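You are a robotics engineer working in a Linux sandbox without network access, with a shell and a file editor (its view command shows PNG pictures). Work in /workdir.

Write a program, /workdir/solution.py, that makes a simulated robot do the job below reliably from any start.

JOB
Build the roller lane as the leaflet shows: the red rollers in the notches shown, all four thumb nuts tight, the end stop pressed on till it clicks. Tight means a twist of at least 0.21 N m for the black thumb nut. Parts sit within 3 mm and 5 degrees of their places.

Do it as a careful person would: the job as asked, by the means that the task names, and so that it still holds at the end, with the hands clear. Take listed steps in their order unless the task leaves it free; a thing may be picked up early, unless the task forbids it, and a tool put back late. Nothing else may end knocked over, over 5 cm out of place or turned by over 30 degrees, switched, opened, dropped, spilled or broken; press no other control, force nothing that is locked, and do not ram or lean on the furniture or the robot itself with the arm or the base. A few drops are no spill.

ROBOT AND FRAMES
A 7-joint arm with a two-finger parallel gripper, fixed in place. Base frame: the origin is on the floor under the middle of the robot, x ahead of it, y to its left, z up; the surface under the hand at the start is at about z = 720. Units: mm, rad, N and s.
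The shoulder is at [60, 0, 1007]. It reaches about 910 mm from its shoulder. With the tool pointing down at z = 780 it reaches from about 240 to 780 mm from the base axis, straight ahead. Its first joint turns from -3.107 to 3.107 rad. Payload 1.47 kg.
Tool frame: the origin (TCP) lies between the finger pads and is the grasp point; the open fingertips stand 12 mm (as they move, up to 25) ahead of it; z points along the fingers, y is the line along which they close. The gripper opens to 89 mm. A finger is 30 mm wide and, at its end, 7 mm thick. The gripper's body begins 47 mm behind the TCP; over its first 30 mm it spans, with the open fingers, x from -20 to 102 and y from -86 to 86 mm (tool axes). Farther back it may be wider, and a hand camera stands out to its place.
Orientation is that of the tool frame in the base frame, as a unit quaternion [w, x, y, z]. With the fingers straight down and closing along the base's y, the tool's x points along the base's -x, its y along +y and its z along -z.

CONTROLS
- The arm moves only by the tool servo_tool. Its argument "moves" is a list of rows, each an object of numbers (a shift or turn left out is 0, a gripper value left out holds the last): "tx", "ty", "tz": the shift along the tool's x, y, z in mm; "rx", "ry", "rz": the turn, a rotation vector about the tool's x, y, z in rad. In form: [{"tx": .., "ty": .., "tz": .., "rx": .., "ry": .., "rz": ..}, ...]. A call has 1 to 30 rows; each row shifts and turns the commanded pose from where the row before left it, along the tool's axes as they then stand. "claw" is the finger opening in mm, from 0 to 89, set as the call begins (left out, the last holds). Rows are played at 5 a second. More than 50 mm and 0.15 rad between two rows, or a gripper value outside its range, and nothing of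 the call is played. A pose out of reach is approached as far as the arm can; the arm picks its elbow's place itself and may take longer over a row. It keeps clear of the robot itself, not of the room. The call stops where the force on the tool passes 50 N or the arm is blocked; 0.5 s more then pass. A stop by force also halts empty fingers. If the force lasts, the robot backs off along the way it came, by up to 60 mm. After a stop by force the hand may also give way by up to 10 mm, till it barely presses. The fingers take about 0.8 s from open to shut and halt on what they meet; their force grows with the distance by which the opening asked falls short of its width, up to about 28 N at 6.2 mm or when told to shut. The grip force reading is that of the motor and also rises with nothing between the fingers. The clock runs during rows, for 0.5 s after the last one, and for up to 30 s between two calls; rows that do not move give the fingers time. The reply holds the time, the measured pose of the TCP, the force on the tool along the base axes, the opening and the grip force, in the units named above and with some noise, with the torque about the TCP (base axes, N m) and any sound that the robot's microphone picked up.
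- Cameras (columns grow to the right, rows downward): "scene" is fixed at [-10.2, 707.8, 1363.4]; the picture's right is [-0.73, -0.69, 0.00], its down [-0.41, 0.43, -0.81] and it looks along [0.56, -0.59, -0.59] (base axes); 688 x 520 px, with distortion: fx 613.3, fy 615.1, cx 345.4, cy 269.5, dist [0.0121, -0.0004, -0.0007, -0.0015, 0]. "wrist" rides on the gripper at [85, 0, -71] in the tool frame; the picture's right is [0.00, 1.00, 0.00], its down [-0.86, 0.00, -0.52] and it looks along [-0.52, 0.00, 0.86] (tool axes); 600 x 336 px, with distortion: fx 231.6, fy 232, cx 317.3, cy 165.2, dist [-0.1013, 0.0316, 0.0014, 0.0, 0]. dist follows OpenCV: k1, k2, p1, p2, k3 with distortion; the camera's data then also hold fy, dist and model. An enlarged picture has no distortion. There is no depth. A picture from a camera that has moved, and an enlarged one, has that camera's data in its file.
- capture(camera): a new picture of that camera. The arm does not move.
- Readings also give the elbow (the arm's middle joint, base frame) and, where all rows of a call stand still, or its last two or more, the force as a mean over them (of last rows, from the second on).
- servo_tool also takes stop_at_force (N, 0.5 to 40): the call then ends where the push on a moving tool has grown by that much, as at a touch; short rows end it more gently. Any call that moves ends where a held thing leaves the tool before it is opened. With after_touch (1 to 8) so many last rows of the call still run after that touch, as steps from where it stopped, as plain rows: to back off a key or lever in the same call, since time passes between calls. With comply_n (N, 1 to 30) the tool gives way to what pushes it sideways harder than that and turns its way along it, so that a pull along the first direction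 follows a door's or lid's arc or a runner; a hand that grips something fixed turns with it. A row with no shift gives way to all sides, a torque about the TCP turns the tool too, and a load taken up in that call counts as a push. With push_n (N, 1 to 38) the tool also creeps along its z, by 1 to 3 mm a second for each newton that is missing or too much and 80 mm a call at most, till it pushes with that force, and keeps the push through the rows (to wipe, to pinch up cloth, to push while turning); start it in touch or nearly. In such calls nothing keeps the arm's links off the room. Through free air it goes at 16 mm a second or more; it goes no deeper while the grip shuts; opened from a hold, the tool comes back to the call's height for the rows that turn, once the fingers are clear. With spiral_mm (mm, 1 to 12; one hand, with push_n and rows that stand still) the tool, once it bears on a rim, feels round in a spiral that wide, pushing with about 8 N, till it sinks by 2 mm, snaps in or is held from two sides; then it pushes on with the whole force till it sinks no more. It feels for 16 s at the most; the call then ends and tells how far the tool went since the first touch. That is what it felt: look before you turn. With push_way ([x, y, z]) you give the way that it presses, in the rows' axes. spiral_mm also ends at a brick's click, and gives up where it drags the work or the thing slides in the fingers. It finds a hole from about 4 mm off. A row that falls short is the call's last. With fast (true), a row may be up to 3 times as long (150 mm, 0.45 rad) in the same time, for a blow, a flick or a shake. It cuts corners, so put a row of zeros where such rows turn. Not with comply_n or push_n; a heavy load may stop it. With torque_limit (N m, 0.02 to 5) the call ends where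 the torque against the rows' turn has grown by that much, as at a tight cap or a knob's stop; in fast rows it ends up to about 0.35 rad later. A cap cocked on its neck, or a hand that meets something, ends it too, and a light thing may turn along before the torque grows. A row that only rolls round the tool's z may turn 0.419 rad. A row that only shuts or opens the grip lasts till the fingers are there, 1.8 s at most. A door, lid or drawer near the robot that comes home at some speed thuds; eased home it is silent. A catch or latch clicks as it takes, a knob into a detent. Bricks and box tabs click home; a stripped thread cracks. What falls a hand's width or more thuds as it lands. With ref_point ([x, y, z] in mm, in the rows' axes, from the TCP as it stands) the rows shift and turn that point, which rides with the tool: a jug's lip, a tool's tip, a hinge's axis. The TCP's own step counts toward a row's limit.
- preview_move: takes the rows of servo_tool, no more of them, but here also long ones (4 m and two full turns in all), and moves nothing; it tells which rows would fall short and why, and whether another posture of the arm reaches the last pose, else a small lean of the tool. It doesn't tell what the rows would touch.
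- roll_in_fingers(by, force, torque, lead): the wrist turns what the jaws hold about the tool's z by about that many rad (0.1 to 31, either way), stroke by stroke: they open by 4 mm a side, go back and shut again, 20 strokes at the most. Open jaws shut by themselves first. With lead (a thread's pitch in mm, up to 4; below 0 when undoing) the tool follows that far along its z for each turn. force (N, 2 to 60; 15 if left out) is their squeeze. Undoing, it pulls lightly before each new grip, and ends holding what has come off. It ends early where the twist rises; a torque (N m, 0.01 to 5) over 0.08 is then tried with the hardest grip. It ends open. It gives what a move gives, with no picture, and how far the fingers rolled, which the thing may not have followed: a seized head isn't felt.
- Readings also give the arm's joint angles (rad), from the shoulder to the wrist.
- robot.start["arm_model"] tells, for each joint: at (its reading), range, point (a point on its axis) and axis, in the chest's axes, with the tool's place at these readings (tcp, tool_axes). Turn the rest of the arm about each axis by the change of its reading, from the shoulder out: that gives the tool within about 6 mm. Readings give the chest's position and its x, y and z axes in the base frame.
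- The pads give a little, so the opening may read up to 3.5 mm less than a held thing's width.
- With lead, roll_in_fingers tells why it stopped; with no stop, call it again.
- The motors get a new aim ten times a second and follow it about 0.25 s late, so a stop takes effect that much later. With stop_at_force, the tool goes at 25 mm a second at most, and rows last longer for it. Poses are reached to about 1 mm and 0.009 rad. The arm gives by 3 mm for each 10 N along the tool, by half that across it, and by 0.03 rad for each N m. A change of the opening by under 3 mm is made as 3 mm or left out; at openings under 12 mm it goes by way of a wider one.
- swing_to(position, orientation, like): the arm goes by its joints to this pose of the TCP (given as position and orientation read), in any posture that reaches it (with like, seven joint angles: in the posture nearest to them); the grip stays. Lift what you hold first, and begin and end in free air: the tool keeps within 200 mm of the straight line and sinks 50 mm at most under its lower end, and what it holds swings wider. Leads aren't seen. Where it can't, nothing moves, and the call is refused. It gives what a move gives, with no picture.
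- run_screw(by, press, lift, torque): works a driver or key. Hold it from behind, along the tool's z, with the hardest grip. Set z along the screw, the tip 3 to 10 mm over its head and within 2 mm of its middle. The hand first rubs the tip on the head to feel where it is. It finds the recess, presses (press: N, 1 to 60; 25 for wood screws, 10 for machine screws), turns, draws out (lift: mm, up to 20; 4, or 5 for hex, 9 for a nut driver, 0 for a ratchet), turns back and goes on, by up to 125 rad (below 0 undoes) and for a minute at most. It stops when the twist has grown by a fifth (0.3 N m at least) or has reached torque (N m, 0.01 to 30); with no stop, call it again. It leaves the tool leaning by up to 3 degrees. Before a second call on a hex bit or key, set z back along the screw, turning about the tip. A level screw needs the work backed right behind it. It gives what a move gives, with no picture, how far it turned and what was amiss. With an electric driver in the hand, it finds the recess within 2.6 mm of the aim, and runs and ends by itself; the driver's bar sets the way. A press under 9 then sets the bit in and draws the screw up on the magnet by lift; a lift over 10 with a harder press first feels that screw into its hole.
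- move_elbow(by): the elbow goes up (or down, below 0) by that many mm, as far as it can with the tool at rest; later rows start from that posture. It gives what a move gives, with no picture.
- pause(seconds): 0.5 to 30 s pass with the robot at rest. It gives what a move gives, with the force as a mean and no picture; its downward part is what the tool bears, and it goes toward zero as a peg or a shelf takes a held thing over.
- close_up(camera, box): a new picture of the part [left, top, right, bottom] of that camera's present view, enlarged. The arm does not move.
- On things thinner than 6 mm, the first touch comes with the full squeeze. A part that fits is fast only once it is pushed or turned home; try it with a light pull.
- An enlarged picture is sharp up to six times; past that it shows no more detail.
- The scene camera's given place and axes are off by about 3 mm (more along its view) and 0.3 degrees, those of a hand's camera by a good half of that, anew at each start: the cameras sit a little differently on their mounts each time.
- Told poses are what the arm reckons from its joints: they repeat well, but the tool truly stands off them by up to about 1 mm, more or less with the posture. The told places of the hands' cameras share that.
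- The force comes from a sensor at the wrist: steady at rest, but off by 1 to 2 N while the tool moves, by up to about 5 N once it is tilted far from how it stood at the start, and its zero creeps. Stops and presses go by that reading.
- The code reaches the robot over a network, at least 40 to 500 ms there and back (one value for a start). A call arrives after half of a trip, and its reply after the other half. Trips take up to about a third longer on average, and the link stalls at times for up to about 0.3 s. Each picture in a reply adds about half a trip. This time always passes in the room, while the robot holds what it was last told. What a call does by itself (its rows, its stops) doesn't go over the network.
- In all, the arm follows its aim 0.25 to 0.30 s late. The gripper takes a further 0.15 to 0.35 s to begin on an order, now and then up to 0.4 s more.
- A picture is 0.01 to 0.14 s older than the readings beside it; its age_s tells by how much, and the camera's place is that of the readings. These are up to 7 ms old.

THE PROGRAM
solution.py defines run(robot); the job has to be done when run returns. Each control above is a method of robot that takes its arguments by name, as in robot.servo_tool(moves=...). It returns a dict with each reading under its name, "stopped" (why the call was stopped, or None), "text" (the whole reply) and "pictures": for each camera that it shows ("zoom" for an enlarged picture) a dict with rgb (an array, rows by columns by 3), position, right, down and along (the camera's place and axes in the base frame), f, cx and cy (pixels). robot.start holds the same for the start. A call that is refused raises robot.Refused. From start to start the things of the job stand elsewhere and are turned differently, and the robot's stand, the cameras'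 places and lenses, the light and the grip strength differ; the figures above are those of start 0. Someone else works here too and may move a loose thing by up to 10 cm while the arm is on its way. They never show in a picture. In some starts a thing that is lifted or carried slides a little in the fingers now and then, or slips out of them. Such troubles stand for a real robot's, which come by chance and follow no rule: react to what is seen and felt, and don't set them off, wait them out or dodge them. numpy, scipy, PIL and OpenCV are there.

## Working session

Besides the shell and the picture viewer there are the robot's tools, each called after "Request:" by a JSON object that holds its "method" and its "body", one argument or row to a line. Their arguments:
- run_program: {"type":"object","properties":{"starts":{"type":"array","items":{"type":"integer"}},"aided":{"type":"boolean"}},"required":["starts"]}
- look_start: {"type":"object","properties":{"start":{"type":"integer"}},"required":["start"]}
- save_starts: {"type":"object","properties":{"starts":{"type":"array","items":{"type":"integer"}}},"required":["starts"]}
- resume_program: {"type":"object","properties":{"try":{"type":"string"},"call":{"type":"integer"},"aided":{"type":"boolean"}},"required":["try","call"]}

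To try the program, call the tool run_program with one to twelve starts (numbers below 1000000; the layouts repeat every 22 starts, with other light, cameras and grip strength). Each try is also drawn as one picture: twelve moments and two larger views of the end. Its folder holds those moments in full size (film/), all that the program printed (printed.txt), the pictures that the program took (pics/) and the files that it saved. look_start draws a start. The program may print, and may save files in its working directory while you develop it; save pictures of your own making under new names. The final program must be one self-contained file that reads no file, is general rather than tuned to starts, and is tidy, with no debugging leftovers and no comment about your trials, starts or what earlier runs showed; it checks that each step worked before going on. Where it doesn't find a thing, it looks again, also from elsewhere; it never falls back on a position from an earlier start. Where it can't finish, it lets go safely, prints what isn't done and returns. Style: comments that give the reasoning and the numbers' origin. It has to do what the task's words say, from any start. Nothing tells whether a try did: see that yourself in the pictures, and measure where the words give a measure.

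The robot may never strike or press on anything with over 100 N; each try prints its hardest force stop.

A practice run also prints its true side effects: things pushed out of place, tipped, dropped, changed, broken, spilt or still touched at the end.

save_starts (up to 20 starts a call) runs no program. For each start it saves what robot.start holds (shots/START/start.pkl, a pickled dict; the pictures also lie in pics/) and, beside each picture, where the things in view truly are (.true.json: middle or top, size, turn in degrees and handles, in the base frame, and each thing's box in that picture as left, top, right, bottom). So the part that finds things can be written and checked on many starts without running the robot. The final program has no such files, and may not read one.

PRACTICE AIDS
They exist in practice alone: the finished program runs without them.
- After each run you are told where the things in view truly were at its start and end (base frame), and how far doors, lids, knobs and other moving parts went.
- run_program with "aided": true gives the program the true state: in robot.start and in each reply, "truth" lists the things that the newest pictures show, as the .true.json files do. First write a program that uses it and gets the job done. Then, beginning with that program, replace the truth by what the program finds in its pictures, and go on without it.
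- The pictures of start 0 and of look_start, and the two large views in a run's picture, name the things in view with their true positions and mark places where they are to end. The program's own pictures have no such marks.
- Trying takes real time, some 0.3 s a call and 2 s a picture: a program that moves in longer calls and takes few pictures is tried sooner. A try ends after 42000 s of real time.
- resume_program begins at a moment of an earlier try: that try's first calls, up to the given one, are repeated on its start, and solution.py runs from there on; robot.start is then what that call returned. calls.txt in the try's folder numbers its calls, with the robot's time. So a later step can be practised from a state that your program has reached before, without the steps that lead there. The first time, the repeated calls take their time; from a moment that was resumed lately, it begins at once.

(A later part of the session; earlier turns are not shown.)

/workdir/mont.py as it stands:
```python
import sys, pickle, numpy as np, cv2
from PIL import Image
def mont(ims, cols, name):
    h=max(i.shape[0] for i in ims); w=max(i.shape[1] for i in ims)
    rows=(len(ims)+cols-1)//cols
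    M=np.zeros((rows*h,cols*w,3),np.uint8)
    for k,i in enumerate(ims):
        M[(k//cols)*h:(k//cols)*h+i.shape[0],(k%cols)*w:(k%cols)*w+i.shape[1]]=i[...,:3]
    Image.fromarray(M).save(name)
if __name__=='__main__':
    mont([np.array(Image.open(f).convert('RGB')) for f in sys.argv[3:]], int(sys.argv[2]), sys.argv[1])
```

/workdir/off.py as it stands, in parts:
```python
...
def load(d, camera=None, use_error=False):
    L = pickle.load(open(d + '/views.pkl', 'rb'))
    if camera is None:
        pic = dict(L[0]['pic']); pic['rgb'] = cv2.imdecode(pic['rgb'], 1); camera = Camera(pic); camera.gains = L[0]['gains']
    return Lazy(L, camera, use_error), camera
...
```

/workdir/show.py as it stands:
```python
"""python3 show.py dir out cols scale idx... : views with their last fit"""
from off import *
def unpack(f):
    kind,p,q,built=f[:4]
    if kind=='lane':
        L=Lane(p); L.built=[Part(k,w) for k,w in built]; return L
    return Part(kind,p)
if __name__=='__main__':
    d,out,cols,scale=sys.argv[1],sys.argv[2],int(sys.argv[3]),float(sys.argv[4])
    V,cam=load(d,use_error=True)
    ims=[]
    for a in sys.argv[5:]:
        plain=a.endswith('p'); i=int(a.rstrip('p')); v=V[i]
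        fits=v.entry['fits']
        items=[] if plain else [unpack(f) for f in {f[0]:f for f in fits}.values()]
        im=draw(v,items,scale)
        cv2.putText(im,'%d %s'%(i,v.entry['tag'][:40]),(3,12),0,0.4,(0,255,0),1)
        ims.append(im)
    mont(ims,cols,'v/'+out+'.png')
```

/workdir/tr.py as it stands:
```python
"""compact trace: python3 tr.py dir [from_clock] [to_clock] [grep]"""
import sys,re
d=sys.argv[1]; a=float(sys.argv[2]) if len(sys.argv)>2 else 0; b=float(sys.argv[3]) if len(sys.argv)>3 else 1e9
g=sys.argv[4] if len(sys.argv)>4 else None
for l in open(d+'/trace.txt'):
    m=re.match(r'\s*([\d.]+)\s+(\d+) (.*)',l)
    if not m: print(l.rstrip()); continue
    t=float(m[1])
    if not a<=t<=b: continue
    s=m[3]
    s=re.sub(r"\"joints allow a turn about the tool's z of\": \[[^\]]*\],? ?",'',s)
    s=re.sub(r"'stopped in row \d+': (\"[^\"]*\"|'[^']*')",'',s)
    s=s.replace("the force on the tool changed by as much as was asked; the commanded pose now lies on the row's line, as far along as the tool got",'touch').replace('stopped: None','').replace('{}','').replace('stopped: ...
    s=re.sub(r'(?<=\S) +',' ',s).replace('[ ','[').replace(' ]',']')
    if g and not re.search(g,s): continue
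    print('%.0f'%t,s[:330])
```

```bash
cd /workdir && python3 tr.py runs/026_start23 1085 1500 | cut -c1-260; cat off.py | head -50
```

```text
1094   fit pick white views [185, 186, 187] q 0.86 [0.92 0.74 0.9] moved [0.27 -0.11 0.03] [0. 1.9 0.6]
1095   . feel{ 5.0} pos [307.5, -421.5, 760.4] F [0.9, 0.1, -0.7] M [-0.02, 0.15, 0.0] op 40.0 
1103   held [0.05 0. 20.88] x [-1. -0. -0.] z [0. 0. -1.] open 23.9 lean [0. 0. 0.] joints [-0.45 0.37 -0.61 2.15 0.33 0.71 0.29] model roll 0.52
1107  measure_hold call 560
1107   fit measure_hold white views [188] q 0.85 [0.85] moved [0.07 -0.71 0.01] [0. 0.7 -1.9]
1107   held [-0.02 -0.71 20.87] x [-1. -0. -0.] z [0. 0. -1.] open 23.9 lean [0. 0. 0.] joints [-0.13 0.32 -0.23 2.13 0.11 0.71 -0.44] model roll -0.37
1107  fit check_lane lane views [189] q 0.66 [0.66] moved [-0.86 0.45 -0.] [-0. 0. -1.3]
1110  settle calls 1 miss [-0.72 -0.22 0.58] [1.2 0.6 0.]
1110  lower [525.22 -175.88 774.52] call 564
1110   . feel{ 4.0} pos [524.7, -176.1, 789.4] F [0.9, -0.2, -0.6] M [0.0, 0.19, -0.01] op 23.9 row 4: touch 
1111   . feel{ 7.0} pos [525.2, -176.4, 789.3] F [0.8, -0.2, -0.2] M [0.0, 0.2, 0.0] op 23.9 row 4: touch 
1113   -> False
1114  measure_lane call 567
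1126   fit measure_lane lane views [190, 191, 192, 193] q 0.77 [0.77 0.72 0.82 0.77] moved [-1.79 0.48 -0.] [0. 0. -1.]
1126   fit measure_lane lane views [190, 191, 192, 193] q 0.70 [0.93 0.44 1. 0.41] moved [-1.53 0.57 -0.] [0. 0. 1.7]
1131  measure_hold call 576
1131   fit measure_hold white views [194] q 0.86 [0.86] moved [-0.05 -0.11 0.04] [-0. -0.7 3.3]
1131   held [0.02 -0.82 20.83] x [-1. 0. -0.] z [0. 0. -1.] open 23.9 lean [-0. -0.01 0.] joints [-0.24 0.31 -0.13 2.13 0.06 0.7 -0.41] model roll -0.37
1131  fit check_lane lane views [195] q 0.63 [0.63] moved [0.55 -0.16 -0.] [-0. 0. -1.7]
1134  settle calls 1 miss [-0.15 0.41 -0.28] [1.2 3.3 -2.4]
1134  lower [524.75 -177.51 774.48] call 580
1134   . feel{ 4.0} pos [525.4, -177.4, 789.2] F [1.3, -0.1, -0.6] M [-0.04, 0.21, 0.01] op 23.9 row 5: touch 
1135   . feel{ 7.0} pos [525.6, -177.4, 789.0] F [0.9, 0.2, -0.4] M [-0.03, 0.23, -0.01] op 23.9 row 5: touch 
1137   -> False
1138  measure_lane call 583
1150   fit measure_lane lane views [196, 197, 198, 199] q 0.85 [0.91 0.81 0.79 0.88] moved [1.22 -0.61 -0.] [-0. 0. -3.2]
1150   fit measure_lane lane views [196, 197, 198, 199] q 0.85 [1. 0.95 0.81 0.56] moved [1.16 -0.48 -0.] [-0. -0. -2.7]
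1155  measure_hold call 592
1155   fit measure_hold white views [200] q 0.91 [0.91] moved [0.05 -0.05 -0.07] [-0. -1.2 2.4]
1155   held [-0.03 -0.87 20.9] x [-1. 0. -0.] z [0. 0. -1.] open 23.9 lean [-0. -0.01 0.] joints [-0.14 0.32 -0.23 2.13 0.11 0.7 -0.43] model roll -0.36
1155  fit check_lane lane views [201] q 0.64 [0.64] moved [-0.6 0.31 -0.] [-0. 0. -1.]
1158  settle calls 1 miss [-0.09 0.1 0.25] [3.2 -1.5 -3.3]
1158  lower [524.99 -176.4 774.55] call 596
1158   . feel{ 4.0} pos [525.2, -176.6, 789.6] F [0.9, 0.0, -0.6] M [-0.03, 0.19, -0.01] op 23.9 row 4: touch 
1159   . feel{ 7.0} pos [525.6, -176.9, 789.6] F [1.1, -0.1, -0.5] M [-0.03, 0.19, 0.0] op 23.9 row 4: touch 
1160   -> False
1162  measure_lane call 599
1174   fit measure_lane lane views [202, 203, 204, 205] q 0.83 [0.81 0.81 0.77 0.91] moved [0.05 -0.31 -0.] [-0. -0. 1.1]
1174   fit measure_lane lane views [202, 203, 204, 205] q 0.86 [0.86 0.95 0.76 0.82] moved [0.04 -0.2 -0.] [-0. -0. 0.8]
1178  measure_hold call 608
1178   fit measure_hold white views [206] q 0.91 [0.91] moved [-0.09 0. 0.12] [0. 1.4 -0.1]
1178   held [0.07 -0.87 20.79] x [-1. 0. -0.] z [0. 0. -1.] open 23.9 lean [0. -0. 0.] joints [-0.07 0.33 -0.3 2.12 0.15 0.71 -0.46] model roll -0.36
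1178  fit check_lane lane views [207] q 0.64 [0.64] moved [-0.82 0.47 -0.] [-0. 0. -1.6]
1181  settle calls 1 miss [-0.01 0.16 0.17] [-0.8 -0.9 -2.2]
1181  lower [525.21 -176.36 774.43] call 612
1181   . feel{ 4.0} pos [525.5, -176.4, 789.6] F [0.9, -0.1, -0.5] M [-0.01, 0.2, 0.0] op 23.9 row 4: touch 
1183   . feel{ 7.0} pos [525.7, -176.4, 789.4] F [0.7, 0.3, -0.3] M [-0.03, 0.18, -0.01] op 23.9 row 5: touch 
1184   -> False
1186  !! SETBACK it does not go in
1186 recover call 615
1188  set_down call 616
1192   . feel{ 4.0} pos [306.8, -421.9, 760.2] F [0.9, 0.0, -0.8] M [-0.05, 0.16, -0.01] op 23.9 row 14: touch 
1200  straighten call 621
1207  measure_lane call 624
1220   fit measure_lane lane views [208, 209, 210, 211] q 0.86 [0.53 0.97 0.98 0.94] moved [0.03 0.02 -0.] [0. -0. 0.6]
1220   fit measure_lane lane views [208, 209, 210, 211] q 0.89 [0.51 0.99 1. 0.97] moved [0.29 0.01 0.] [-0. 0. -0.2]
1220  survey call 632
1241   loose stop [393. -52. 25.] 1.00; guide [-24. 243. 0.] 0.96; guide [2. 198. 0.] 0.96; nut [-333. -51. 1.] 0.92; nut [332. -52. 1.] 0.92; nut [-273. -35. 1.] 0.86; white [241. 12. 9.] 0.76; white [-120. 1. 10.] 0.72; white [-340. 218. 4.] 0.68; nut [225. 
1241 install white [-95. 0. 19.3] call 646
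1258  fit seen_on_seat white views [218, 219] q 0.48 [0.43 0.54] moved [0.5 -0.53 -0.29] [0. -7.3 -6.4]
1258  confirm white [-95. 0. 19.3] call 650
1263   fit seen_on_seat white views [220, 221] q 0.46 [0.39 0.52] moved [0.4 -0.42 -0.3] [0. -6.8 -6.4]
1263 install white [-133. 0. 19.3] call 654
1263  inspect white [-120.33 1.38 10.12] tilt 0.02 q 0.72 call 654
1268   fit inspect white views [222, 223] q 0.91 [0.94 0.87] moved [0.3 0.15 0.29] [-0. -19. -7.1]
1268  pick white [-120.25 1.71 10.4] tilt 0.00 q 0.91 call 658
1279   fit pick white views [222, 223, 224] q 0.89 [0.94 0.87 0.85] moved [-0.02 0.03 -0.01] [-0. -1. -0.3]
1280   . feel{ 5.0} pos [547.5, -219.0, 765.8] F [1.4, 0.1, -0.9] M [-0.02, 0.21, -0.01] op 33.5 
1288   held [-30.27 0. 21.1] x [-1. -0. 0.] z [-0. 0. -1.] open 23.6 lean [0. -0. 0.] joints [-0.47 0.42 0.05 1.97 -0.03 0.75 0.27] model roll 0.25
1290  !! CHAOS drop white at [-134.34 -27.64 107.48]
1293  !! SETBACK it slipped out of the fingers
1293 recover call 668
1295  straighten call 669
1300  measure_lane call 672
1313   fit measure_lane lane views [225, 226, 227, 228] q 0.84 [0.51 0.98 0.98 0.89] moved [-0.4 0.17 -0.] [0. -0. 0.7]
1313   fit measure_lane lane views [225, 226, 227, 228] q 0.89 [0.48 1. 1. 0.98] moved [-0.1 0.12 0.] [-0. 0. -0.]
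1313  survey call 680
1334   loose guide [3. 198. 0.] 0.97; guide [-24. 243. -0.] 0.95; stop [395. -52. 23.] 0.94; nut [-334. -52. -1.] 0.93; nut [274. -56. 0.] 0.92; nut [334. -52. 0.] 0.90; white [241. 12. 8.] 0.78; white [-341. 217. 6.] 0.66
1334 install white [-133. 0. 19.3] call 694
1334  inspect white [-340.85 217.1 5.57] tilt 0.01 q 0.66 call 694
1353   fit inspect white views [235, 236] q 0.93 [0.93 0.93] moved [-0.63 1.04 0.02] [-0. -7.2 -7.]
1353  pick white [-341.49 218.13 5.6] tilt 0.00 q 0.93 call 698
1358   fit pick white views [235, 236, 237] q 0.91 [0.89 0.94 0.91] moved [-0.13 -0.08 -0.08] [-0. 2.2 -0.3]
1359   . feel{ 5.0} pos [307.2, -422.2, 760.5] F [1.4, 0.4, -1.2] M [-0.05, 0.22, -0.01] op 40.0 
1366   held [-0.39 0. 20.75] x [-1. -0. -0.] z [0. 0. -1.] open 23.9 lean [-0.01 -0. 0.] joints [-0.81 0.31 -0.24 2.17 0.12 0.67 0.45] model roll 0.53
1370  measure_hold call 706
1370   fit measure_hold white views [238] q 0.88 [0.88] moved [-0.01 -0.68 -0.28] [0. 0.5 -0.6]
1370   held [-0.38 -0.68 21.02] x [-1. -0. -0.] z [0. 0. -1.] open 23.9 lean [0. 0. 0.] joints [-0.53 0.36 0.1 2.06 -0.06 0.73 -0.39] model roll -0.43
1370  fit check_lane lane views [239] q 0.63 [0.63] moved [-0.59 0.7 -0.] [-0. 0. -0.8]
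1373  !! SETBACK the arm fell short
1373 recover call 710
1375  set_down call 711
1379   straighten call 712
1392   . feel{ 4.0} pos [306.6, -422.7, 763.1] F [1.8, 0.3, -1.2] M [-0.13, 0.26, -0.01] op 23.9 row 14: touch 
1399  straighten call 720
1407  measure_lane call 723
1420   fit measure_lane lane views [240, 241, 242, 243] q 0.82 [0.76 0.73 0.87 0.92] moved [-1.58 0.22 0.] [0. 0. -0.2]
1420   fit measure_lane lane views [240, 241, 242, 243] q 0.82 [0.88 0.65 0.84 0.93] moved [-1.23 0.35 0.] [-0. 0. -0.7]
1420  survey call 731
1441   loose guide [3. 199. -2.] 0.97; stop [395. -52. 22.] 0.96; guide [-24. 245. -2.] 0.94; nut [-332. -52. 1.] 0.92; nut [334. -52. -2.] 0.91; nut [273. -57. -1.] 0.89; white [-342. 219. 3.] 0.68; nut [-272. -35. -2.] 0.67; white [242. 13. 10.] 0.65
1441 install white [-133. 0. 19.3] call 745
1441  inspect white [-341.72 219.22 3.08] tilt 0.02 q 0.68 call 745
1463   fit inspect white views [250, 251] q 0.89 [0.85 0.93] moved [-0.09 -1.14 2.56] [-0.5 13.9 13.9]
1463  pick white [-341.87 218.08 5.64] tilt 0.00 q 0.89 call 749
1472   fit pick white views [250, 251, 252] q 0.89 [0.89 0.87 0.9] moved [0.09 -0.14 0.08] [-0. 1.1 1.]
1473   . feel{ 5.0} pos [306.7, -423.1, 760.6] F [1.3, 0.4, -1.1] M [-0.08, 0.19, 0.0] op 40.0 
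1481   held [0.29 0. 20.54] x [-1. 0. 0.] z [-0. 0. -1.] open 23.6 lean [0.01 0. 0.] joints [-0.26 0.45 -0.81 2.13 0.48 0.76 0.19] model roll 0.52
1485  measure_hold call 757
1485   fit measure_hold white views [253] q 0.83 [0.83] moved [-0.32 -0.7 0.97] [-0. 13.3 1.9]
1485   held [0.61 -0.7 19.57] x [-1. 0. 0.01] z [-0.01 0. -1.] open 23.6 lean [0. -0. 0.] joints [0.02 0.4 -0.47 2.06 0.27 0.74 -0.62] model roll -0.44
1485  fit check_lane lane views [254] q 0.62 [0.62] moved [0.19 -0.13 -0.] [-0. 0. -0.]
1488  !! SETBACK the arm fell short
1488 recover call 761
1490  set_down call 762
1494   straighten call 763
"""offline helpers"""
import pickle, numpy as np, cv2, importlib, sys
import prog
from prog import *
from mont import mont
np.set_printoptions(precision=2, suppress=True, linewidth=220)
class Lazy:
    def __init__(self, L, camera, use_error): self.L, self.camera, self.use_error = L, camera, use_error
    def __len__(self): return len(self.L)
    def __getitem__(self, i):
        if isinstance(i, slice): return [self[j] for j in range(*i.indices(len(self.L)))]
        e = self.L[i]; pic = dict(e['pic']); pic['rgb'] = cv2.imdecode(pic['rgb'], 1); cam = self.camera
        if self.use_error:
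            cam = Camera.__new__(Camera); cam.lens = self.camera.lens; cam.gains = e['gains']; cam.error = e['error']
        v = View(pic, cam, e['tool'], e['opening']); v.entry = e; v.rgb = pic['rgb']; v.index = i; return v
def load(d, camera=None, use_error=False):
    L = pickle.load(open(d + '/views.pkl', 'rb'))
    if camera is None:
        pic = dict(L[0]['pic']); pic['rgb'] = cv2.imdecode(pic['rgb'], 1); camera = Camera(pic); camera.gains = L[0]['gains']
    return Lazy(L, camera, use_error), camera
def draw(v, items=(), scale=1, mask=False, base=None):
    im = np.clip(v.image, 0, 255).astype(np.uint8) if base is None else base
    if mask: im = (im * (0.5 + 0.5 * v.free[..., None])).astype(np.uint8)
    if scale != 1: im = cv2.resize(im, None, fx=scale, fy=scale, interpolation=cv2.INTER_CUBIC)
    for part in items:
        where = part.pose; o = part.outline(carry(inverse(where), v.eye))
        p = carry(where, o[:, :3]); p = p[v.shows(p)]
        if len(p) == 0: continue
        for x, y in v.project(p)[0]:
            cv2.circle(im, (int(round((x + .5) * scale - .5)), int(round((y + .5) * scale - .5))), 0 if scale < 2 else 1, (255, 0, 255), -1)
    return im
```

```bash
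cd /workdir && grep -E "^(70[3-9]|71[0-2]|75[6-9]|76[0-2]) " runs/026_start23/joints.txt | cut -c1-220; grep -n "^ *\(70[5-9]\|710\)" runs/026_start23/calls.txt | cut -c1-400; python3 show.py runs/026_start23 a 3 0.8 218 219 220p 239p 254p 212p
```

```text
703 1363.4 servo_tool [306.9, -422.1, 760.3] [0.001, 0.707, -0.707, 0.003] j [-0.831, 0.415, -0.208, 2.173, 0.157, 0.562, 0.417] elbow [163.0, -128.9, 1254.0]
704 1364.2 servo_tool [307.0, -422.1, 760.4] [0.001, 0.707, -0.707, 0.003] j [-0.831, 0.415, -0.208, 2.173, 0.157, 0.562, 0.417] elbow [163.0, -128.9, 1254.0]
705 1366.3 servo_tool [307.0, -421.6, 806.1] [0.001, 0.707, -0.707, 0.003] j [-0.808, 0.309, -0.236, 2.166, 0.117, 0.672, 0.445] elbow [146.3, -108.1, 1271.1]
706 1370.5 servo_tool [525.2, -213.6, 811.3] [0.0, 1.0, -0.002, -0.001] j [-0.531, 0.358, 0.105, 2.061, -0.056, 0.728, -0.387] elbow [193.2, -72.1, 1263.1]
709 1372.2 servo_tool [525.3, -213.5, 811.3] [0.0, 1.0, -0.002, -0.001] j [-0.531, 0.358, 0.105, 2.061, -0.056, 0.728, -0.386] elbow [193.2, -72.1, 1263.1]
710 1373.4 servo_tool [528.5, -219.7, 800.2] [0.006, 1.0, 0.0, 0.007] j [-0.529, 0.386, 0.096, 2.063, -0.065, 0.677, -0.389] elbow [199.0, -76.0, 1258.8]
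711 1375.3 servo_tool [525.7, -214.4, 833.3] [0.0, 1.0, 0.003, 0.001] j [-0.532, 0.316, 0.105, 2.049, -0.047, 0.777, -0.403] elbow [183.9, -67.0, 1269.0]
712 1379.4 servo_tool [302.9, -416.2, 791.6] [0.001, 0.709, -0.705, -0.006] j [-0.808, 0.332, -0.234, 2.182, 0.115, 0.651, 0.445] elbow [150.0, -112.0, 1267.1]
756 1480.8 servo_tool [306.4, -423.7, 805.1] [-0.002, 0.707, -0.707, -0.002] j [-0.26, 0.447, -0.812, 2.131, 0.48, 0.757, 0.187] elbow [204.1, -77.9, 1256.0]
757 1485.1 servo_tool [524.8, -214.7, 811.3] [-0.002, 1.0, -0.002, 0.001] j [0.016, 0.396, -0.471, 2.056, 0.267, 0.745, -0.616] elbow [217.1, -20.9, 1259.0]
760 1486.8 servo_tool [524.1, -215.4, 810.5] [-0.002, 1.0, -0.003, -0.005] j [0.016, 0.405, -0.473, 2.046, 0.26, 0.759, -0.611] elbow [219.0, -21.0, 1258.0]
761 1488.0 servo_tool [526.4, -221.7, 797.1] [0.004, 1.0, -0.007, 0.002] j [0.0, 0.436, -0.461, 2.051, 0.284, 0.709, -0.625] elbow [227.0, -23.1, 1253.2]
762 1489.8 servo_tool [525.2, -215.4, 833.3] [-0.002, 1.0, -0.003, -0.005] j [0.023, 0.361, -0.483, 2.03, 0.225, 0.813, -0.586] elbow [207.9, -21.0, 1264.8]
705:705 1366.3 s servo_tool
706:706 1370.5 s servo_tool
707:707 1370.6 s capture
708:708 1370.8 s capture
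709:709 1372.2 s servo_tool
710:710 1373.4 s servo_tool
```

View /workdir/v/a.png

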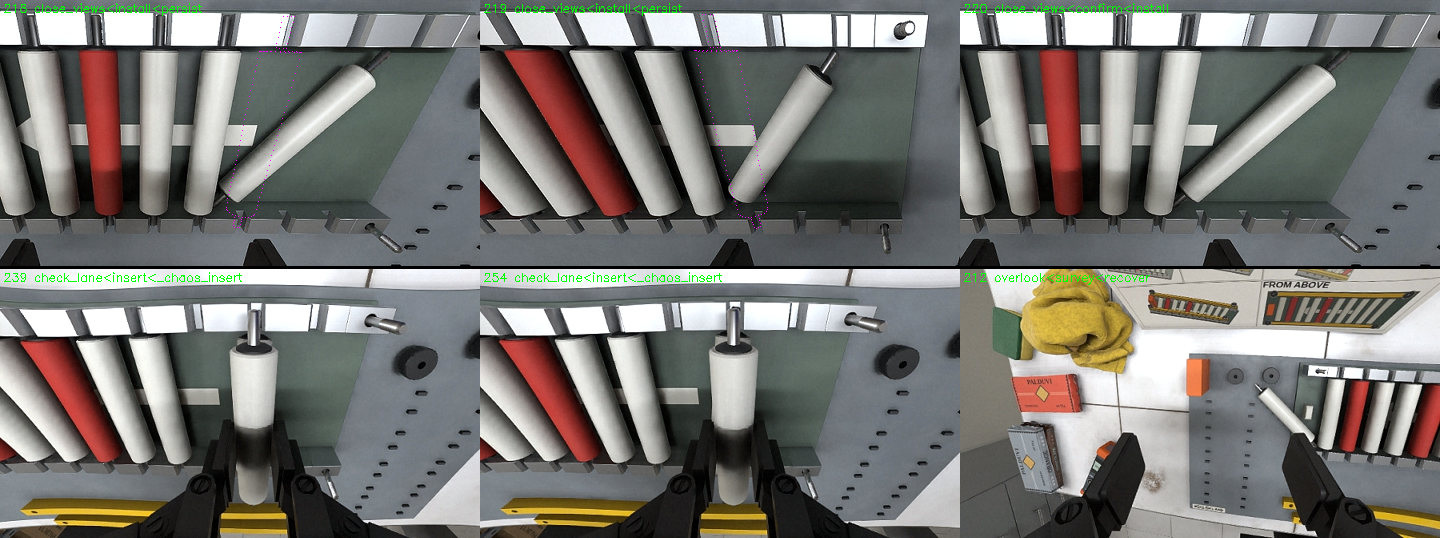

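```bash
cd /workdir && ls runs/026_start23 runs/026_start23/film | head -40; python3 tr.py runs/026_start23 1830 2000 | cut -c1-220; sed -n 700,712p runs/026_start23/calls.txt
```

```text
runs/026_start23:
calls.txt
film
film.png
joints.txt
pics
printed.txt
solution.py
states.pkl
trace.txt
views.pkl

runs/026_start23/film:
00_0s.png
01_51s.png
02_194s.png
03_346s.png
04_579s.png
05_1134s.png
06_1399s.png
07_1919s.png
08_2414s.png
09_3054s.png
10_4219s.png
11_4483s.png
1831  measure_hold call 910
1831   fit measure_hold white views [298] q 0.88 [0.88] moved [-0.46 -0.65 1.1] [-0. 13.9 -0.]
1831   held [0.03 -0.65 19.33] x [-1. -0. 0.01] z [-0.01 0. -1.] open 23.6 lean [0. -0. 0.] joints [0.07 0.41 -0.52 2.06 0.3 0.75 -0.64] model roll -0.43
1831  fit check_lane lane views [299] q 0.60 [0.6] moved [0.79 -0.16 0.] [-0. 0. 0.5]
1834  !! SETBACK the arm fell short
1834 recover call 914
1836  set_down call 915
1840   straighten call 916
1852   . feel{ 4.0} pos [306.7, -423.3, 760.0] F [2.0, 0.1, -0.9] M [-0.11, 0.27, 0.02] op 23.6 row 14: touch 
1860  straighten call 924
1867  measure_lane call 927
1880   fit measure_lane lane views [300, 301, 302, 303] q 0.78 [0.83 0.69 0.76 0.82] moved [0.08 -0.24 -0.] [0. 0. 1.4]
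1880   fit measure_lane lane views [300, 301, 302, 303] q 0.84 [0.86 0.69 1. 0.81] moved [0.07 0.05 0.] [-0. 0. 0.5]
1880  survey call 935
1901   loose nut [274. -56. 1.] 0.98; guide [-22. 243. -0.] 0.95; guide [2. 198. 0.] 0.94; nut [-334. -52. -1.] 0.92; nut [334. -52. 0.] 0.92; stop [394. -52. 25.] 0.92; nut [-273. -35. -1.] 0.87; white [241. 12. 9.] 0.8
1901 install white [-133. 0. 19.3] call 949
1901  inspect white [-124.56 2.49 23.24] tilt 0.07 q 0.91 call 949
1922   fit inspect white views [310, 311] q 0.83 [0.86 0.81] moved [0.45 -0.35 1.48] [-0.3 10.3 -1.1]
1922  pick white [-124.97 1.97 24.69] tilt 0.08 q 0.83 call 953
1954   fit pick white views [310, 311, 312] q 0.84 [0.86 0.82 0.84] moved [0.1 -0.14 -0.26] [0. -0.1 0.5]
1955   . feel{ 5.0} pos [523.3, -215.6, 779.4] F [1.2, 0.2, -1.2] M [0.03, 0.16, 0.06] op 39.7 
1962   held [0.26 -0. 22.71] x [1. 0. 0.] z [0. -0.41 -0.91] open 23.9 lean [0.43 0.03 0.] joints [-0.34 0.52 -0.28 1.77 0.5 1.2 -0.75] model roll -0.66
1964  measure_hold call 961
1964   fit measure_hold white views [313] q 0.91 [0.91] moved [0.51 0.7 0.14] [-0. -0.3 -4.2]
1964   held [0.77 -0.69 22.86] x [1. 0. -0.] z [0. -0.41 -0.91] open 23.9 lean [-0. -0. 0.] joints [-0.09 0.37 -0.36 2.06 0.19 0.73 -0.56] model roll -0.43
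1964  fit check_lane lane views [314] q 0.62 [0.62] moved [1. 0.38 -0.] [-0. 0. -1.1]
1967  settle calls 1 miss [-0.58 -0.62 0.12] [3.2 2.6 -0.9]
1967  lower [523.98 -215.08 776.48] call 965
1967   . feel{ 4.0} pos [524.0, -215.1, 775.6] F [1.2, 1.2, -0.9] M [-0.03, 0.2, 0.03] op 23.6 row 13: touch 
1971   -> True
1975  confirm white [-133. 0. 19.3] call 969
1979   fit seen_on_seat white views [315, 316] q 0.83 [0.87 0.79] moved [0.34 0.28 -1.31] [0. 7. 4.9]
1979 install white [-171. 0. 19.3] call 973
1979  inspect white [241.43 11.76 8.53] tilt 0.08 q 0.81 call 973
1985   fit inspect white views [317, 318] q 0.88 [0.87 0.89] moved [0.49 -1.2 0.29] [0. -6.6 -4.6]
1985  pick white [241. 10.53 8.79] tilt 0.07 q 0.88 call 977
700 1357.6 s close_up
701 1358.6 s servo_tool
702 1362.0 s servo_tool
703 1363.4 s servo_tool
704 1364.2 s servo_tool
705 1366.3 s servo_tool
706 1370.5 s servo_tool
707 1370.6 s capture
708 1370.8 s capture
709 1372.2 s servo_tool
710 1373.4 s servo_tool
711 1375.3 s servo_tool
712 1379.4 s servo_tool
```

```bash
cd /workdir && grep -n "SETBACK\|CHAOS" runs/026_start28/trace.txt | cut -c1-130; grep -h "seen_on_seat" runs/02[0-6]_start*/trace.txt | sed -E 's/.*seen_on_seat ([a-z]+) views.* q ([0-9.]+) .*/\1 \2/' | sort | awk '{a[$1]=a[$1]" "$2} END {for (k in a) {n=split(a[k],b," "); printf "%s n=%d:", k, n; for(i=1;i<=25&&i<=n;i++) printf " %s", b[i]; print " ... median", b[int(n/2)]}}'
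```

```text
166: 472.3   644  !! CHAOS drop white at [-165.37   63.04  109.14]
167: 475.4   646  !! SETBACK it slipped out of the fingers
216: 633.0   863  !! CHAOS drop white at [ 80.99 103.53 109.81]
217: 637.1   868  !! SETBACK it slipped out of the fingers
232: 712.3   987   !! SETBACK it slipped out of the fingers
264: 843.3  1244  !! SETBACK the hand has no room to set it down
380:1165.9  1601  !! SETBACK it does not go in
458:1382.7  1844  !! SETBACK it does not go in
536:1646.0  2153  !! SETBACK it does not go in
614:1897.8  2478  !! SETBACK it does not go in
695:2163.9  2810  !! SETBACK it does not go in
770:2402.9  3108  !! SETBACK it does not go in
845:2635.2  3390  !! SETBACK it does not go in
926:2940.2  3748  !! SETBACK it does not go in
929:2943.5  3751  !! SETBACK it slipped out of the fingers
guide n=61: 0.26 0.27 0.29 0.30 0.30 0.36 0.37 0.38 0.38 0.40 0.42 0.44 0.48 0.50 0.52 0.53 0.53 0.55 0.55 0.56 0.57 0.57 0.58 0.67 0.90 ... median 0.94
nut n=76: 0.83 0.84 0.90 0.90 0.91 0.91 0.92 0.92 0.92 0.93 0.93 0.93 0.93 0.93 0.93 0.94 0.94 0.94 0.94 0.94 0.94 0.94 0.94 0.94 0.94 ... median 0.96
red n=44: 0.70 0.73 0.73 0.75 0.76 0.76 0.77 0.77 0.77 0.78 0.78 0.78 0.78 0.78 0.79 0.79 0.80 0.80 0.80 0.80 0.80 0.80 0.81 0.81 0.81 ... median 0.80
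white n=175: 0.36 0.43 0.44 0.46 0.48 0.70 0.70 0.71 0.71 0.71 0.72 0.72 0.72 0.73 0.73 0.73 0.73 0.73 0.73 0.73 0.73 0.74 0.74 0.74 0.74 ... median 0.79
rail n=47: 0.85 0.90 0.91 0.91 0.92 0.92 0.92 0.92 0.92 0.92 0.92 0.93 0.93 0.93 0.93 0.93 0.93 0.93 0.93 0.93 0.93 0.93 0.93 0.93 0.93 ... median 0.93
stop n=15: 0.93 0.93 0.93 0.93 0.94 0.95 0.95 0.95 0.96 0.96 0.96 0.97 0.97 0.98 0.98 ... median 0.95
```

```bash
cd /workdir && python3 tr.py runs/026_start28 625 1170 'install|SETBACK|CHAOS|loose|seen_on|pick |inspect |lower|feel|held' | cut -c1-250
```

```text
629   held [0.14 0. 21.04] x [-1. -0. 0.] z [-0. 0. -1.] open 23.8 lean [0. -0. 0.] joints [0.37 0.34 0.61 2.2 -0.3 0.68 2.25] model roll 2.03
633  !! CHAOS drop white at [80.99 103.53 109.81]
637  !! SETBACK it slipped out of the fingers
677   loose stop [392. -53. 27.] 1.00; guide [0. 237. 3.] 1.00; guide [0. 197. 3.] 1.00; nut [332. -53. 3.] 0.95; nut [-319. -98. -3.] 0.94; nut [-159. -118. -3.] 0.92; nut [274. -101. -1.] 0.71; white [-10. 138. 6.] 0.70; white [97. -122. 6.] 0.43
677 install white [-133. 0. 19.3] call 381
677  inspect white [-9.73 137.9 6.5] tilt 0.01 q 0.70 call 381
696   fit inspect white views [123, 124] q 0.88 [0.9 0.86] moved [-0.44 0.38 0.01] [0. 5.6 -6.9]
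696  pick white [-10.31 137.91 6.51] tilt 0.00 q 0.88 call 385
704   fit pick white views [123, 124, 125] q 0.88 [0.88 0.85 0.9] moved [-0.14 -0.04 -0.09] [-0. 1.8 -0.3]
705   . feel{ 5.0} pos [436.1, 10.3, 758.7] F [-0.1, -0.3, 0.3] M [0.02, 0.0, -0.01] op 40.2 
711   . servo_tool pos [436.3, 9.8, 803.7] F [-0.2, -0.5, 0.2] M [0.06, -0.02, -0.01] op 0.0 row 6: the held thing left the tool; the commanded pose is now the measured one 
712   !! SETBACK it slipped out of the fingers
753   loose guide [1. 236. 3.] 1.00; guide [1. 197. 3.] 0.99; stop [394. -53. 25.] 0.98; nut [333. -53. 3.] 0.96; nut [-158. -118. -4.] 0.93; nut [-318. -99. -4.] 0.91; white [-10. 138. 5.] 0.74; nut [274. -101. 1.] 0.61; white [393. -140. 5.] 0.57
753 install white [-133. 0. 19.3] call 418
753  inspect white [-10.1 137.9 5.32] tilt 0.00 q 0.74 call 418
771   fit inspect white views [136, 137] q 0.87 [0.88 0.87] moved [-0.84 0.03 1.75] [-0. 3.4 0.5]
771  pick white [-10.77 137.39 7.06] tilt 0.00 q 0.87 call 422
785   fit pick white views [136, 137, 138] q 0.85 [0.9 0.82 0.84] moved [0.14 -0.02 -0.] [0. -3.2 -0.2]
786   . feel{ 5.0} pos [436.3, 8.8, 759.0] F [-0.2, -0.6, 0.4] M [0.05, -0.02, 0.0] op 40.2 
794   held [0.59 0. 20.52] x [1. -0. -0.] z [-0. -0. -1.] open 24.2 lean [0.01 -0. 0.] joints [0.01 0. 0.01 2.58 0.01 0.56 -2.24] model roll -2.24
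799   held [1.3 0.04 21.51] x [1. -0. 0.03] z [0.03 -0. -1.] open 24.2 lean [-0. 0.01 0.] joints [-0.03 0.4 -0.2 1.99 0.11 0.76 -0.3] model roll -0.22
821  lower [571.62 -112.81 772.3] call 447
821   . feel{ 4.0} pos [574.3, -113.6, 791.7] F [-1.3, 0.8, 3.1] M [-0.04, 0.08, 0.06] op 24.2 row 3: touch 
822   . feel{ 7.0} pos [574.5, -113.5, 791.7] F [0.3, 0.1, 1.1] M [-0.03, 0.03, 0.02] op 24.2 row 5: touch 
843   held [1.79 0.01 16.66] x [0.93 0. 0.37] z [0.37 -0. -0.93] open 24.2 lean [-0. -0.03 0.] joints [0.04 0.39 -0.27 2.05 0.17 0.7 -0.33] model roll -0.22
843  !! SETBACK the hand has no room to set it down
850   . feel{ 4.0} pos [606.5, -302.8, 755.9] F [0.4, 0.5, -1.3] M [-0.13, 0.05, -0.03] op 24.2 
898   loose guide [1. 197. 3.] 1.00; stop [393. -53. 28.] 0.99; nut [-158. -118. -3.] 0.92; guide [1. 236. 4.] 0.89; nut [-318. -99. -3.] 0.87; nut [333. -53. 3.] 0.84; white [-330. -35. 4.] 0.74; nut [274. -101. 0.] 0.72; white [576. 209. 8.] 0.56
898 install white [-133. 0. 19.3] call 492
917  fit seen_on_seat white views [157, 158] q 0.43 [0.42 0.44] moved [-2.06 0.36 0.09] [0. 3.7 -3.3]
922   fit seen_on_seat white views [159, 160] q 0.44 [0.42 0.47] moved [-2.04 0.22 0.1] [0. 1.3 -3.3]
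922 install white [-171. 0. 19.3] call 500
922  inspect white [-330.21 -34.74 4.17] tilt 0.01 q 0.74 call 500
928   fit inspect white views [161, 162] q 0.87 [0.85 0.88] moved [-0.15 -0.94 2.22] [-0.3 -9. -6.4]
928  pick white [-329.85 -35.62 6.39] tilt 0.00 q 0.87 call 504
934   fit pick white views [161, 162, 163] q 0.87 [0.84 0.87 0.89] moved [-0.23 -0.15 -0.17] [-0. 2.2 -0.8]
935   . feel{ 5.0} pos [608.9, -310.0, 758.2] F [-0.3, -0.6, 0.3] M [0.05, -0.03, -0.01] op 39.8 
943   held [0.44 -0. 20.58] x [-1. 0. 0.] z [-0. 0. -1.] open 23.8 lean [0. -0. 0.] joints [-0.56 0.73 0.06 1.48 -0.04 0.94 0.56] model roll 0.53
946   held [1. 0.08 20.06] x [-1. -0. -0.01] z [0.01 0. -1.] open 23.8 lean [0. 0.01 0.] joints [-0.57 0.44 0.3 1.96 -0.19 0.77 -0.15] model roll -0.28
950  lower [572.36 -151.15 770.91] call 516
950   . feel{ 4.0} pos [572.4, -151.2, 770.5] F [-0.1, 0.0, 2.1] M [0.02, 0.15, 0.0] op 23.8 
961   fit seen_on_seat white views [166, 167] q 0.80 [0.8 0.79] moved [0.27 -0.84 0.18] [-0. 3.8 1.1]
961 install guide [0. -71. 36.] call 524
961  inspect guide [0.71 196.97 2.64] tilt 0.00 q 1.00 call 524
968   fit inspect guide views [168, 169] q 1.00 [1. 1.] moved [-0.35 0.04 -0.98] [-2.9 -5.4 1.7]
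968  pick guide [0.36 197.01 1.66] tilt 0.01 q 1.00 call 528
975   fit pick guide views [168, 169, 170] q 0.99 [1. 1. 0.98] moved [-0.01 0.09 0.55] [-0.2 1.8 -1.1]
976   . feel{ 5.0} pos [376.9, 19.7, 757.3] F [-0.3, -0.5, 0.3] M [0.04, -0.05, 0.01] op 27.7 
984   held [0.32 -0. 23.66] x [1. 0. 0.] z [0. -0. -1.] open 16.0 lean [0.01 -0. 0.] joints [0.34 -0.19 -0.3 2.79 -0.1 0.53 -1.44] model roll -1.52
987   held [0.32 0.41 23.66] x [1. 0. 0.] z [0. -0. -1.] open 16.0 lean [0.01 -0. 0.] joints [0.28 0.53 -0.29 1.7 0.19 0.94 -1.66] model roll -1.55
992  lower [644.04 19.45 791.14] call 543
993   . feel{ 4.0} pos [644.5, 19.1, 818.0] F [-0.1, -0.1, -0.8] M [-0.01, -0.03, -0.01] op 16.0 
996   . feel{ 4.0} pos [644.7, 19.8, 791.1] F [-0.3, -0.5, 0.6] M [0.03, -0.06, -0.02] op 16.0 row 10: touch 
1015   fit seen_on_seat guide views [175, 176, 177, 178] q 1.00 [1. 1. 0. 0.] moved [-0.53 0.73 -0.44] [-0.7 -3.5 1.5]
1015 install guide [0. 71. 36.] call 558
1015  inspect guide [-0.22 236.84 3.66] tilt 0.01 q 0.89 call 558
1023   fit inspect guide views [179, 180] q 1.00 [1. 1.] moved [0.21 -0.1 -1.8] [-5.1 6.4 -1.8]
1023  pick guide [-0.01 236.75 1.86] tilt 0.01 q 1.00 call 562
1026   fit pick guide views [179, 180, 181] q 1.00 [1. 1. 1.] moved [-0.03 0.11 0.1] [-0.5 -1.7 0.2]
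1027   . feel{ 5.0} pos [337.7, 20.8, 756.8] F [-0.1, -0.4, 0.4] M [0.03, 0.0, 0.01] op 32.4 
1035   held [0.01 -0. 23.3] x [1. -0. 0.] z [0. 0. -1.] open 16.0 lean [-0. 0. 0.] joints [0.3 -0.33 -0.26 2.91 -0.17 0.55 -1.37] model roll -1.49
1038   held [0.01 0.17 23.3] x [1. -0. 0.] z [0. 0. -1.] open 16.0 lean [-0. 0. 0.] joints [0.34 0.09 -0.3 2.31 0.04 0.74 -1.55] model roll -1.52
1046  lower [502.77 20.65 790.81] call 581
1047   . feel{ 4.0} pos [503.4, 20.7, 818.2] F [-0.8, 0.0, 1.4] M [-0.19, -0.1, -0.01] op 16.0 
1066   held [0.01 0.18 23.3] x [1. -0. 0.] z [0. 0. -1.] open 16.0 lean [-0. 0. 0.] joints [0.43 0.1 -0.39 2.31 0.05 0.75 -1.56] model roll -1.52
1069  lower [502.68 20.81 790.81] call 599
1070   . feel{ 4.0} pos [503.2, 20.9, 818.1] F [-0.4, 0.0, 0.8] M [-0.15, -0.06, 0.0] op 16.0 
1073   . feel{ 4.0} pos [504.0, 20.5, 815.4] F [-0.6, -0.3, 1.8] M [-0.22, -0.04, -0.01] op 16.0 row 3: touch 
1075   . feel{ 7.0} pos [503.0, 21.3, 808.0] F [-0.3, 0.3, 2.1] M [-0.23, -0.02, 0.04] op 16.0 row 9: touch 
1093   held [0.01 0.16 23.51] x [1. -0. 0.05] z [0.05 -0. -1.] open 16.0 lean [-0. -0. 0.] joints [0.46 0.1 -0.42 2.31 0.06 0.74 -1.57] model roll -1.52
1103  lower [502.93 19.54 790.98] call 627
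1104   . feel{ 4.0} pos [502.8, 19.9, 817.8] F [-0.5, -0.3, -0.2] M [0.02, -0.06, 0.0] op 16.0 
1107   . feel{ 4.0} pos [503.5, 20.1, 813.5] F [-0.2, -0.3, -0.3] M [0.01, -0.02, -0.01] op 16.0 row 4: touch 
1109   . feel{ 7.0} pos [503.4, 20.4, 807.7] F [-0.5, -0.1, 0.0] M [-0.06, -0.05, -0.01] op 16.0 row 9: touch 
1153   held [-0.07 0.17 25.05] x [0.99 -0. 0.1] z [0.1 -0. -0.99] open 16.0 lean [0.05 0. 0.] joints [0.35 0.09 -0.33 2.31 0.12 0.75 -1.63] model roll -1.60
1156  lower [502.79 17.9 792.44] call 650
1158   . feel{ 4.0} pos [502.5, 17.4, 818.9] F [-0.2, 0.1, -0.1] M [0.02, -0.03, -0.02] op 16.0 
1161   . feel{ 4.0} pos [503.8, 17.6, 814.8] F [-0.6, -0.1, 0.6] M [-0.11, -0.02, -0.07] op 16.0 row 4: touch 
1162   . feel{ 7.0} pos [502.6, 18.0, 810.3] F [-0.7, 0.6, -0.7] M [-0.04, -0.09, 0.01] op 16.0 row 7: touch 
1166  !! SETBACK it does not go in
1170   . feel{ 4.0} pos [335.7, 18.2, 758.3] F [-0.5, -0.3, -0.4] M [0.02, -0.08, 0.0] op 16.0 row 15: touch 
```

```bash
cd /workdir && python3 tr.py runs/026_start28 470 560 'install|SETBACK|CHAOS|loose|seen_on|measure_lane lane' | cut -c1-330; grep -n "SETBACK\|CHAOS" runs/026_start22/trace.txt | cut -c1-130; cat t24.py; python3 - <<'E'
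import pickle
for s in (28,22):
    L=pickle.load(open('runs/026_start%d/views.pkl'%s,'rb'))
    print(s,[(i,int(e['clock'])) for i,e in enumerate(L) if e['tag'].startswith('overlook') and not L[i-1]['tag'].startswith('overlook')])
E
```

```text
472  !! CHAOS drop white at [-165.37 63.04 109.14]
475  !! SETBACK it slipped out of the fingers
496   fit measure_lane lane views [86, 87, 88, 89] q 0.83 [0.76 0.82 0.88 0.85] moved [-0.29 0.55 -0.] [0. -0. -0.1]
496   fit measure_lane lane views [86, 87, 88, 89] q 0.93 [0.88 0.95 0.91 1.] moved [-0.58 0.57 -0.] [0. 0. -0.4]
517   loose guide [0. 197. 3.] 1.00; guide [0. 236. 3.] 0.99; stop [393. -53. 28.] 0.95; nut [-318. -99. -3.] 0.94; nut [-158. -118. -4.] 0.93; nut [333. -53. 2.] 0.85; white [-340. 217. 6.] 0.76; white [-405. -62. 5.] 0.75; nut [275. -102. -0.] 0.70; white [378. 247. 6.] 0.65; white [578. 209. 7.] 0.55
517 install white [-57. 0. 19.3] call 293
41: 158.4   304  !! CHAOS drop rail at [  0.08 156.17 113.03]
42: 161.6   306  !! SETBACK it slipped out of the fingers
114: 380.3   561  !! CHAOS drop white at [183.83   9.35 110.38]
115: 383.3   563  !! SETBACK it slipped out of the fingers
147: 523.3   801  !! CHAOS drop white at [151.48   2.27 110.35]
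148: 526.6   804  !! SETBACK it slipped out of the fingers
231: 781.8  1197  !! CHAOS drop white at [-165.89   40.51  109.1 ]
232: 785.0  1199  !! SETBACK it slipped out of the fingers
249: 867.1  1283   !! SETBACK it slipped out of the fingers
280: 977.2  1394  !! SETBACK none is to be seen
298:1100.2  1554   !! SETBACK the fingers missed it
315:1177.3  1616  !! SETBACK none is to be seen
328:1235.9  1668   !! SETBACK it is no longer where it was
349:1319.5  1733  !! SETBACK none is to be seen
364:1416.7  1838  !! CHAOS drop white at [-135.56    8.93  110.23]
365:1420.0  1840  !! SETBACK it slipped out of the fingers
385:1521.6  1939  !! SETBACK the hand had no room to grip it
422:1681.5  2107  !! SETBACK none is to be seen
446:1821.8  2335  !! SETBACK the hand had no room to grip it
467:1909.5  2417  !! SETBACK none is to be seen
482:1980.1  2485  !! SETBACK none is to be seen
497:2051.1  2557  !! SETBACK none is to be seen
514:2127.3  2629  !! SETBACK none is to be seen
525:2186.6  2687  !! SETBACK none is to be seen
546:2303.3  2916  !! SETBACK the hand had no room to grip it
"""offline surveys: python3 t24.py run call kinds"""
from off import *
import solution as S, time
def surveys(d, kinds, which=None):
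    V,cam=load(d,use_error=True)
    idx=[i for i,v in enumerate(V) if v.entry['tag'].startswith('overlook')]
    st=pickle.load(open(d+'/states.pkl','rb'))
    err=V[-1].camera.error
    rec=[min(st)]+[k for k in sorted(st) if st[k]['d'].get('in_recover')]
    for n,g in enumerate(range(0,len(idx),6)):
        if which is not None and n not in which or n>=len(rec): continue
        b=S.thaw(st[rec[n]]); lane=Lane(b.lane.pose); lane.built=[Part(p.kind,p.pose) for p in b.lane.built]
        vs=[V[i] for i in idx[g:g+6]]
        for v in vs: v.camera.error=err
        corners=carry(b.mat.pose,np.c_[rectangle(0,0,*np.add(MAT_HALF,BEYOND)),np.zeros(4)])
        left=collections.Counter(KIT)-collections.Counter(p.kind for p in lane.built)
        t=time.time(); F=find_parts(vs,np.c_[corners.min(axis=0),corners.max(axis=0)][:2],{k:left[k] for k in kinds if left[k]},lane)
        print(d[5:],n,'%.0fs'%(time.time()-t),'; '.join('%s %s%s %.2f'%(p.kind[0],carry(inverse(lane.pose),p.middle).round().astype(int).tolist(),' up%s'%p.pose[2,1:3].round(1) if p.fallen else '',p.quality) for p in F),flush=True)
if __name__=='__main__':
    surveys('runs/023_start22',['rail','guide'],[0,1,2,3,4,5,6])
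    for s in range(12): surveys('runs/020_start%d'%s,['rail','guide'],[0]+([1] if s in(1,5) else []))
28 [(1, 8), (90, 503), (117, 663), (130, 739), (151, 884), (217, 1204), (262, 1420), (313, 1683), (368, 1935), (423, 2201), (487, 2440), (538, 2672)]
22 [(1, 8), (34, 188), (72, 411), (92, 552), (133, 812), (148, 895), (170, 1004), (187, 1128), (205, 1202), (218, 1261), (240, 1346), (253, 1445), (271, 1548), (298, 1710), (318, 1848), (340, 1935), (356, 2006), (372, 2077), (390, 2152), (402, 2213)]
```

```bash
cd /workdir && python3 show.py runs/026_start28 a 2 1.2 91p 94p 157p 158p; python3 show.py runs/026_start22 b 2 1.2 149p 152p 341p 344p
```

```text
(no output)
```

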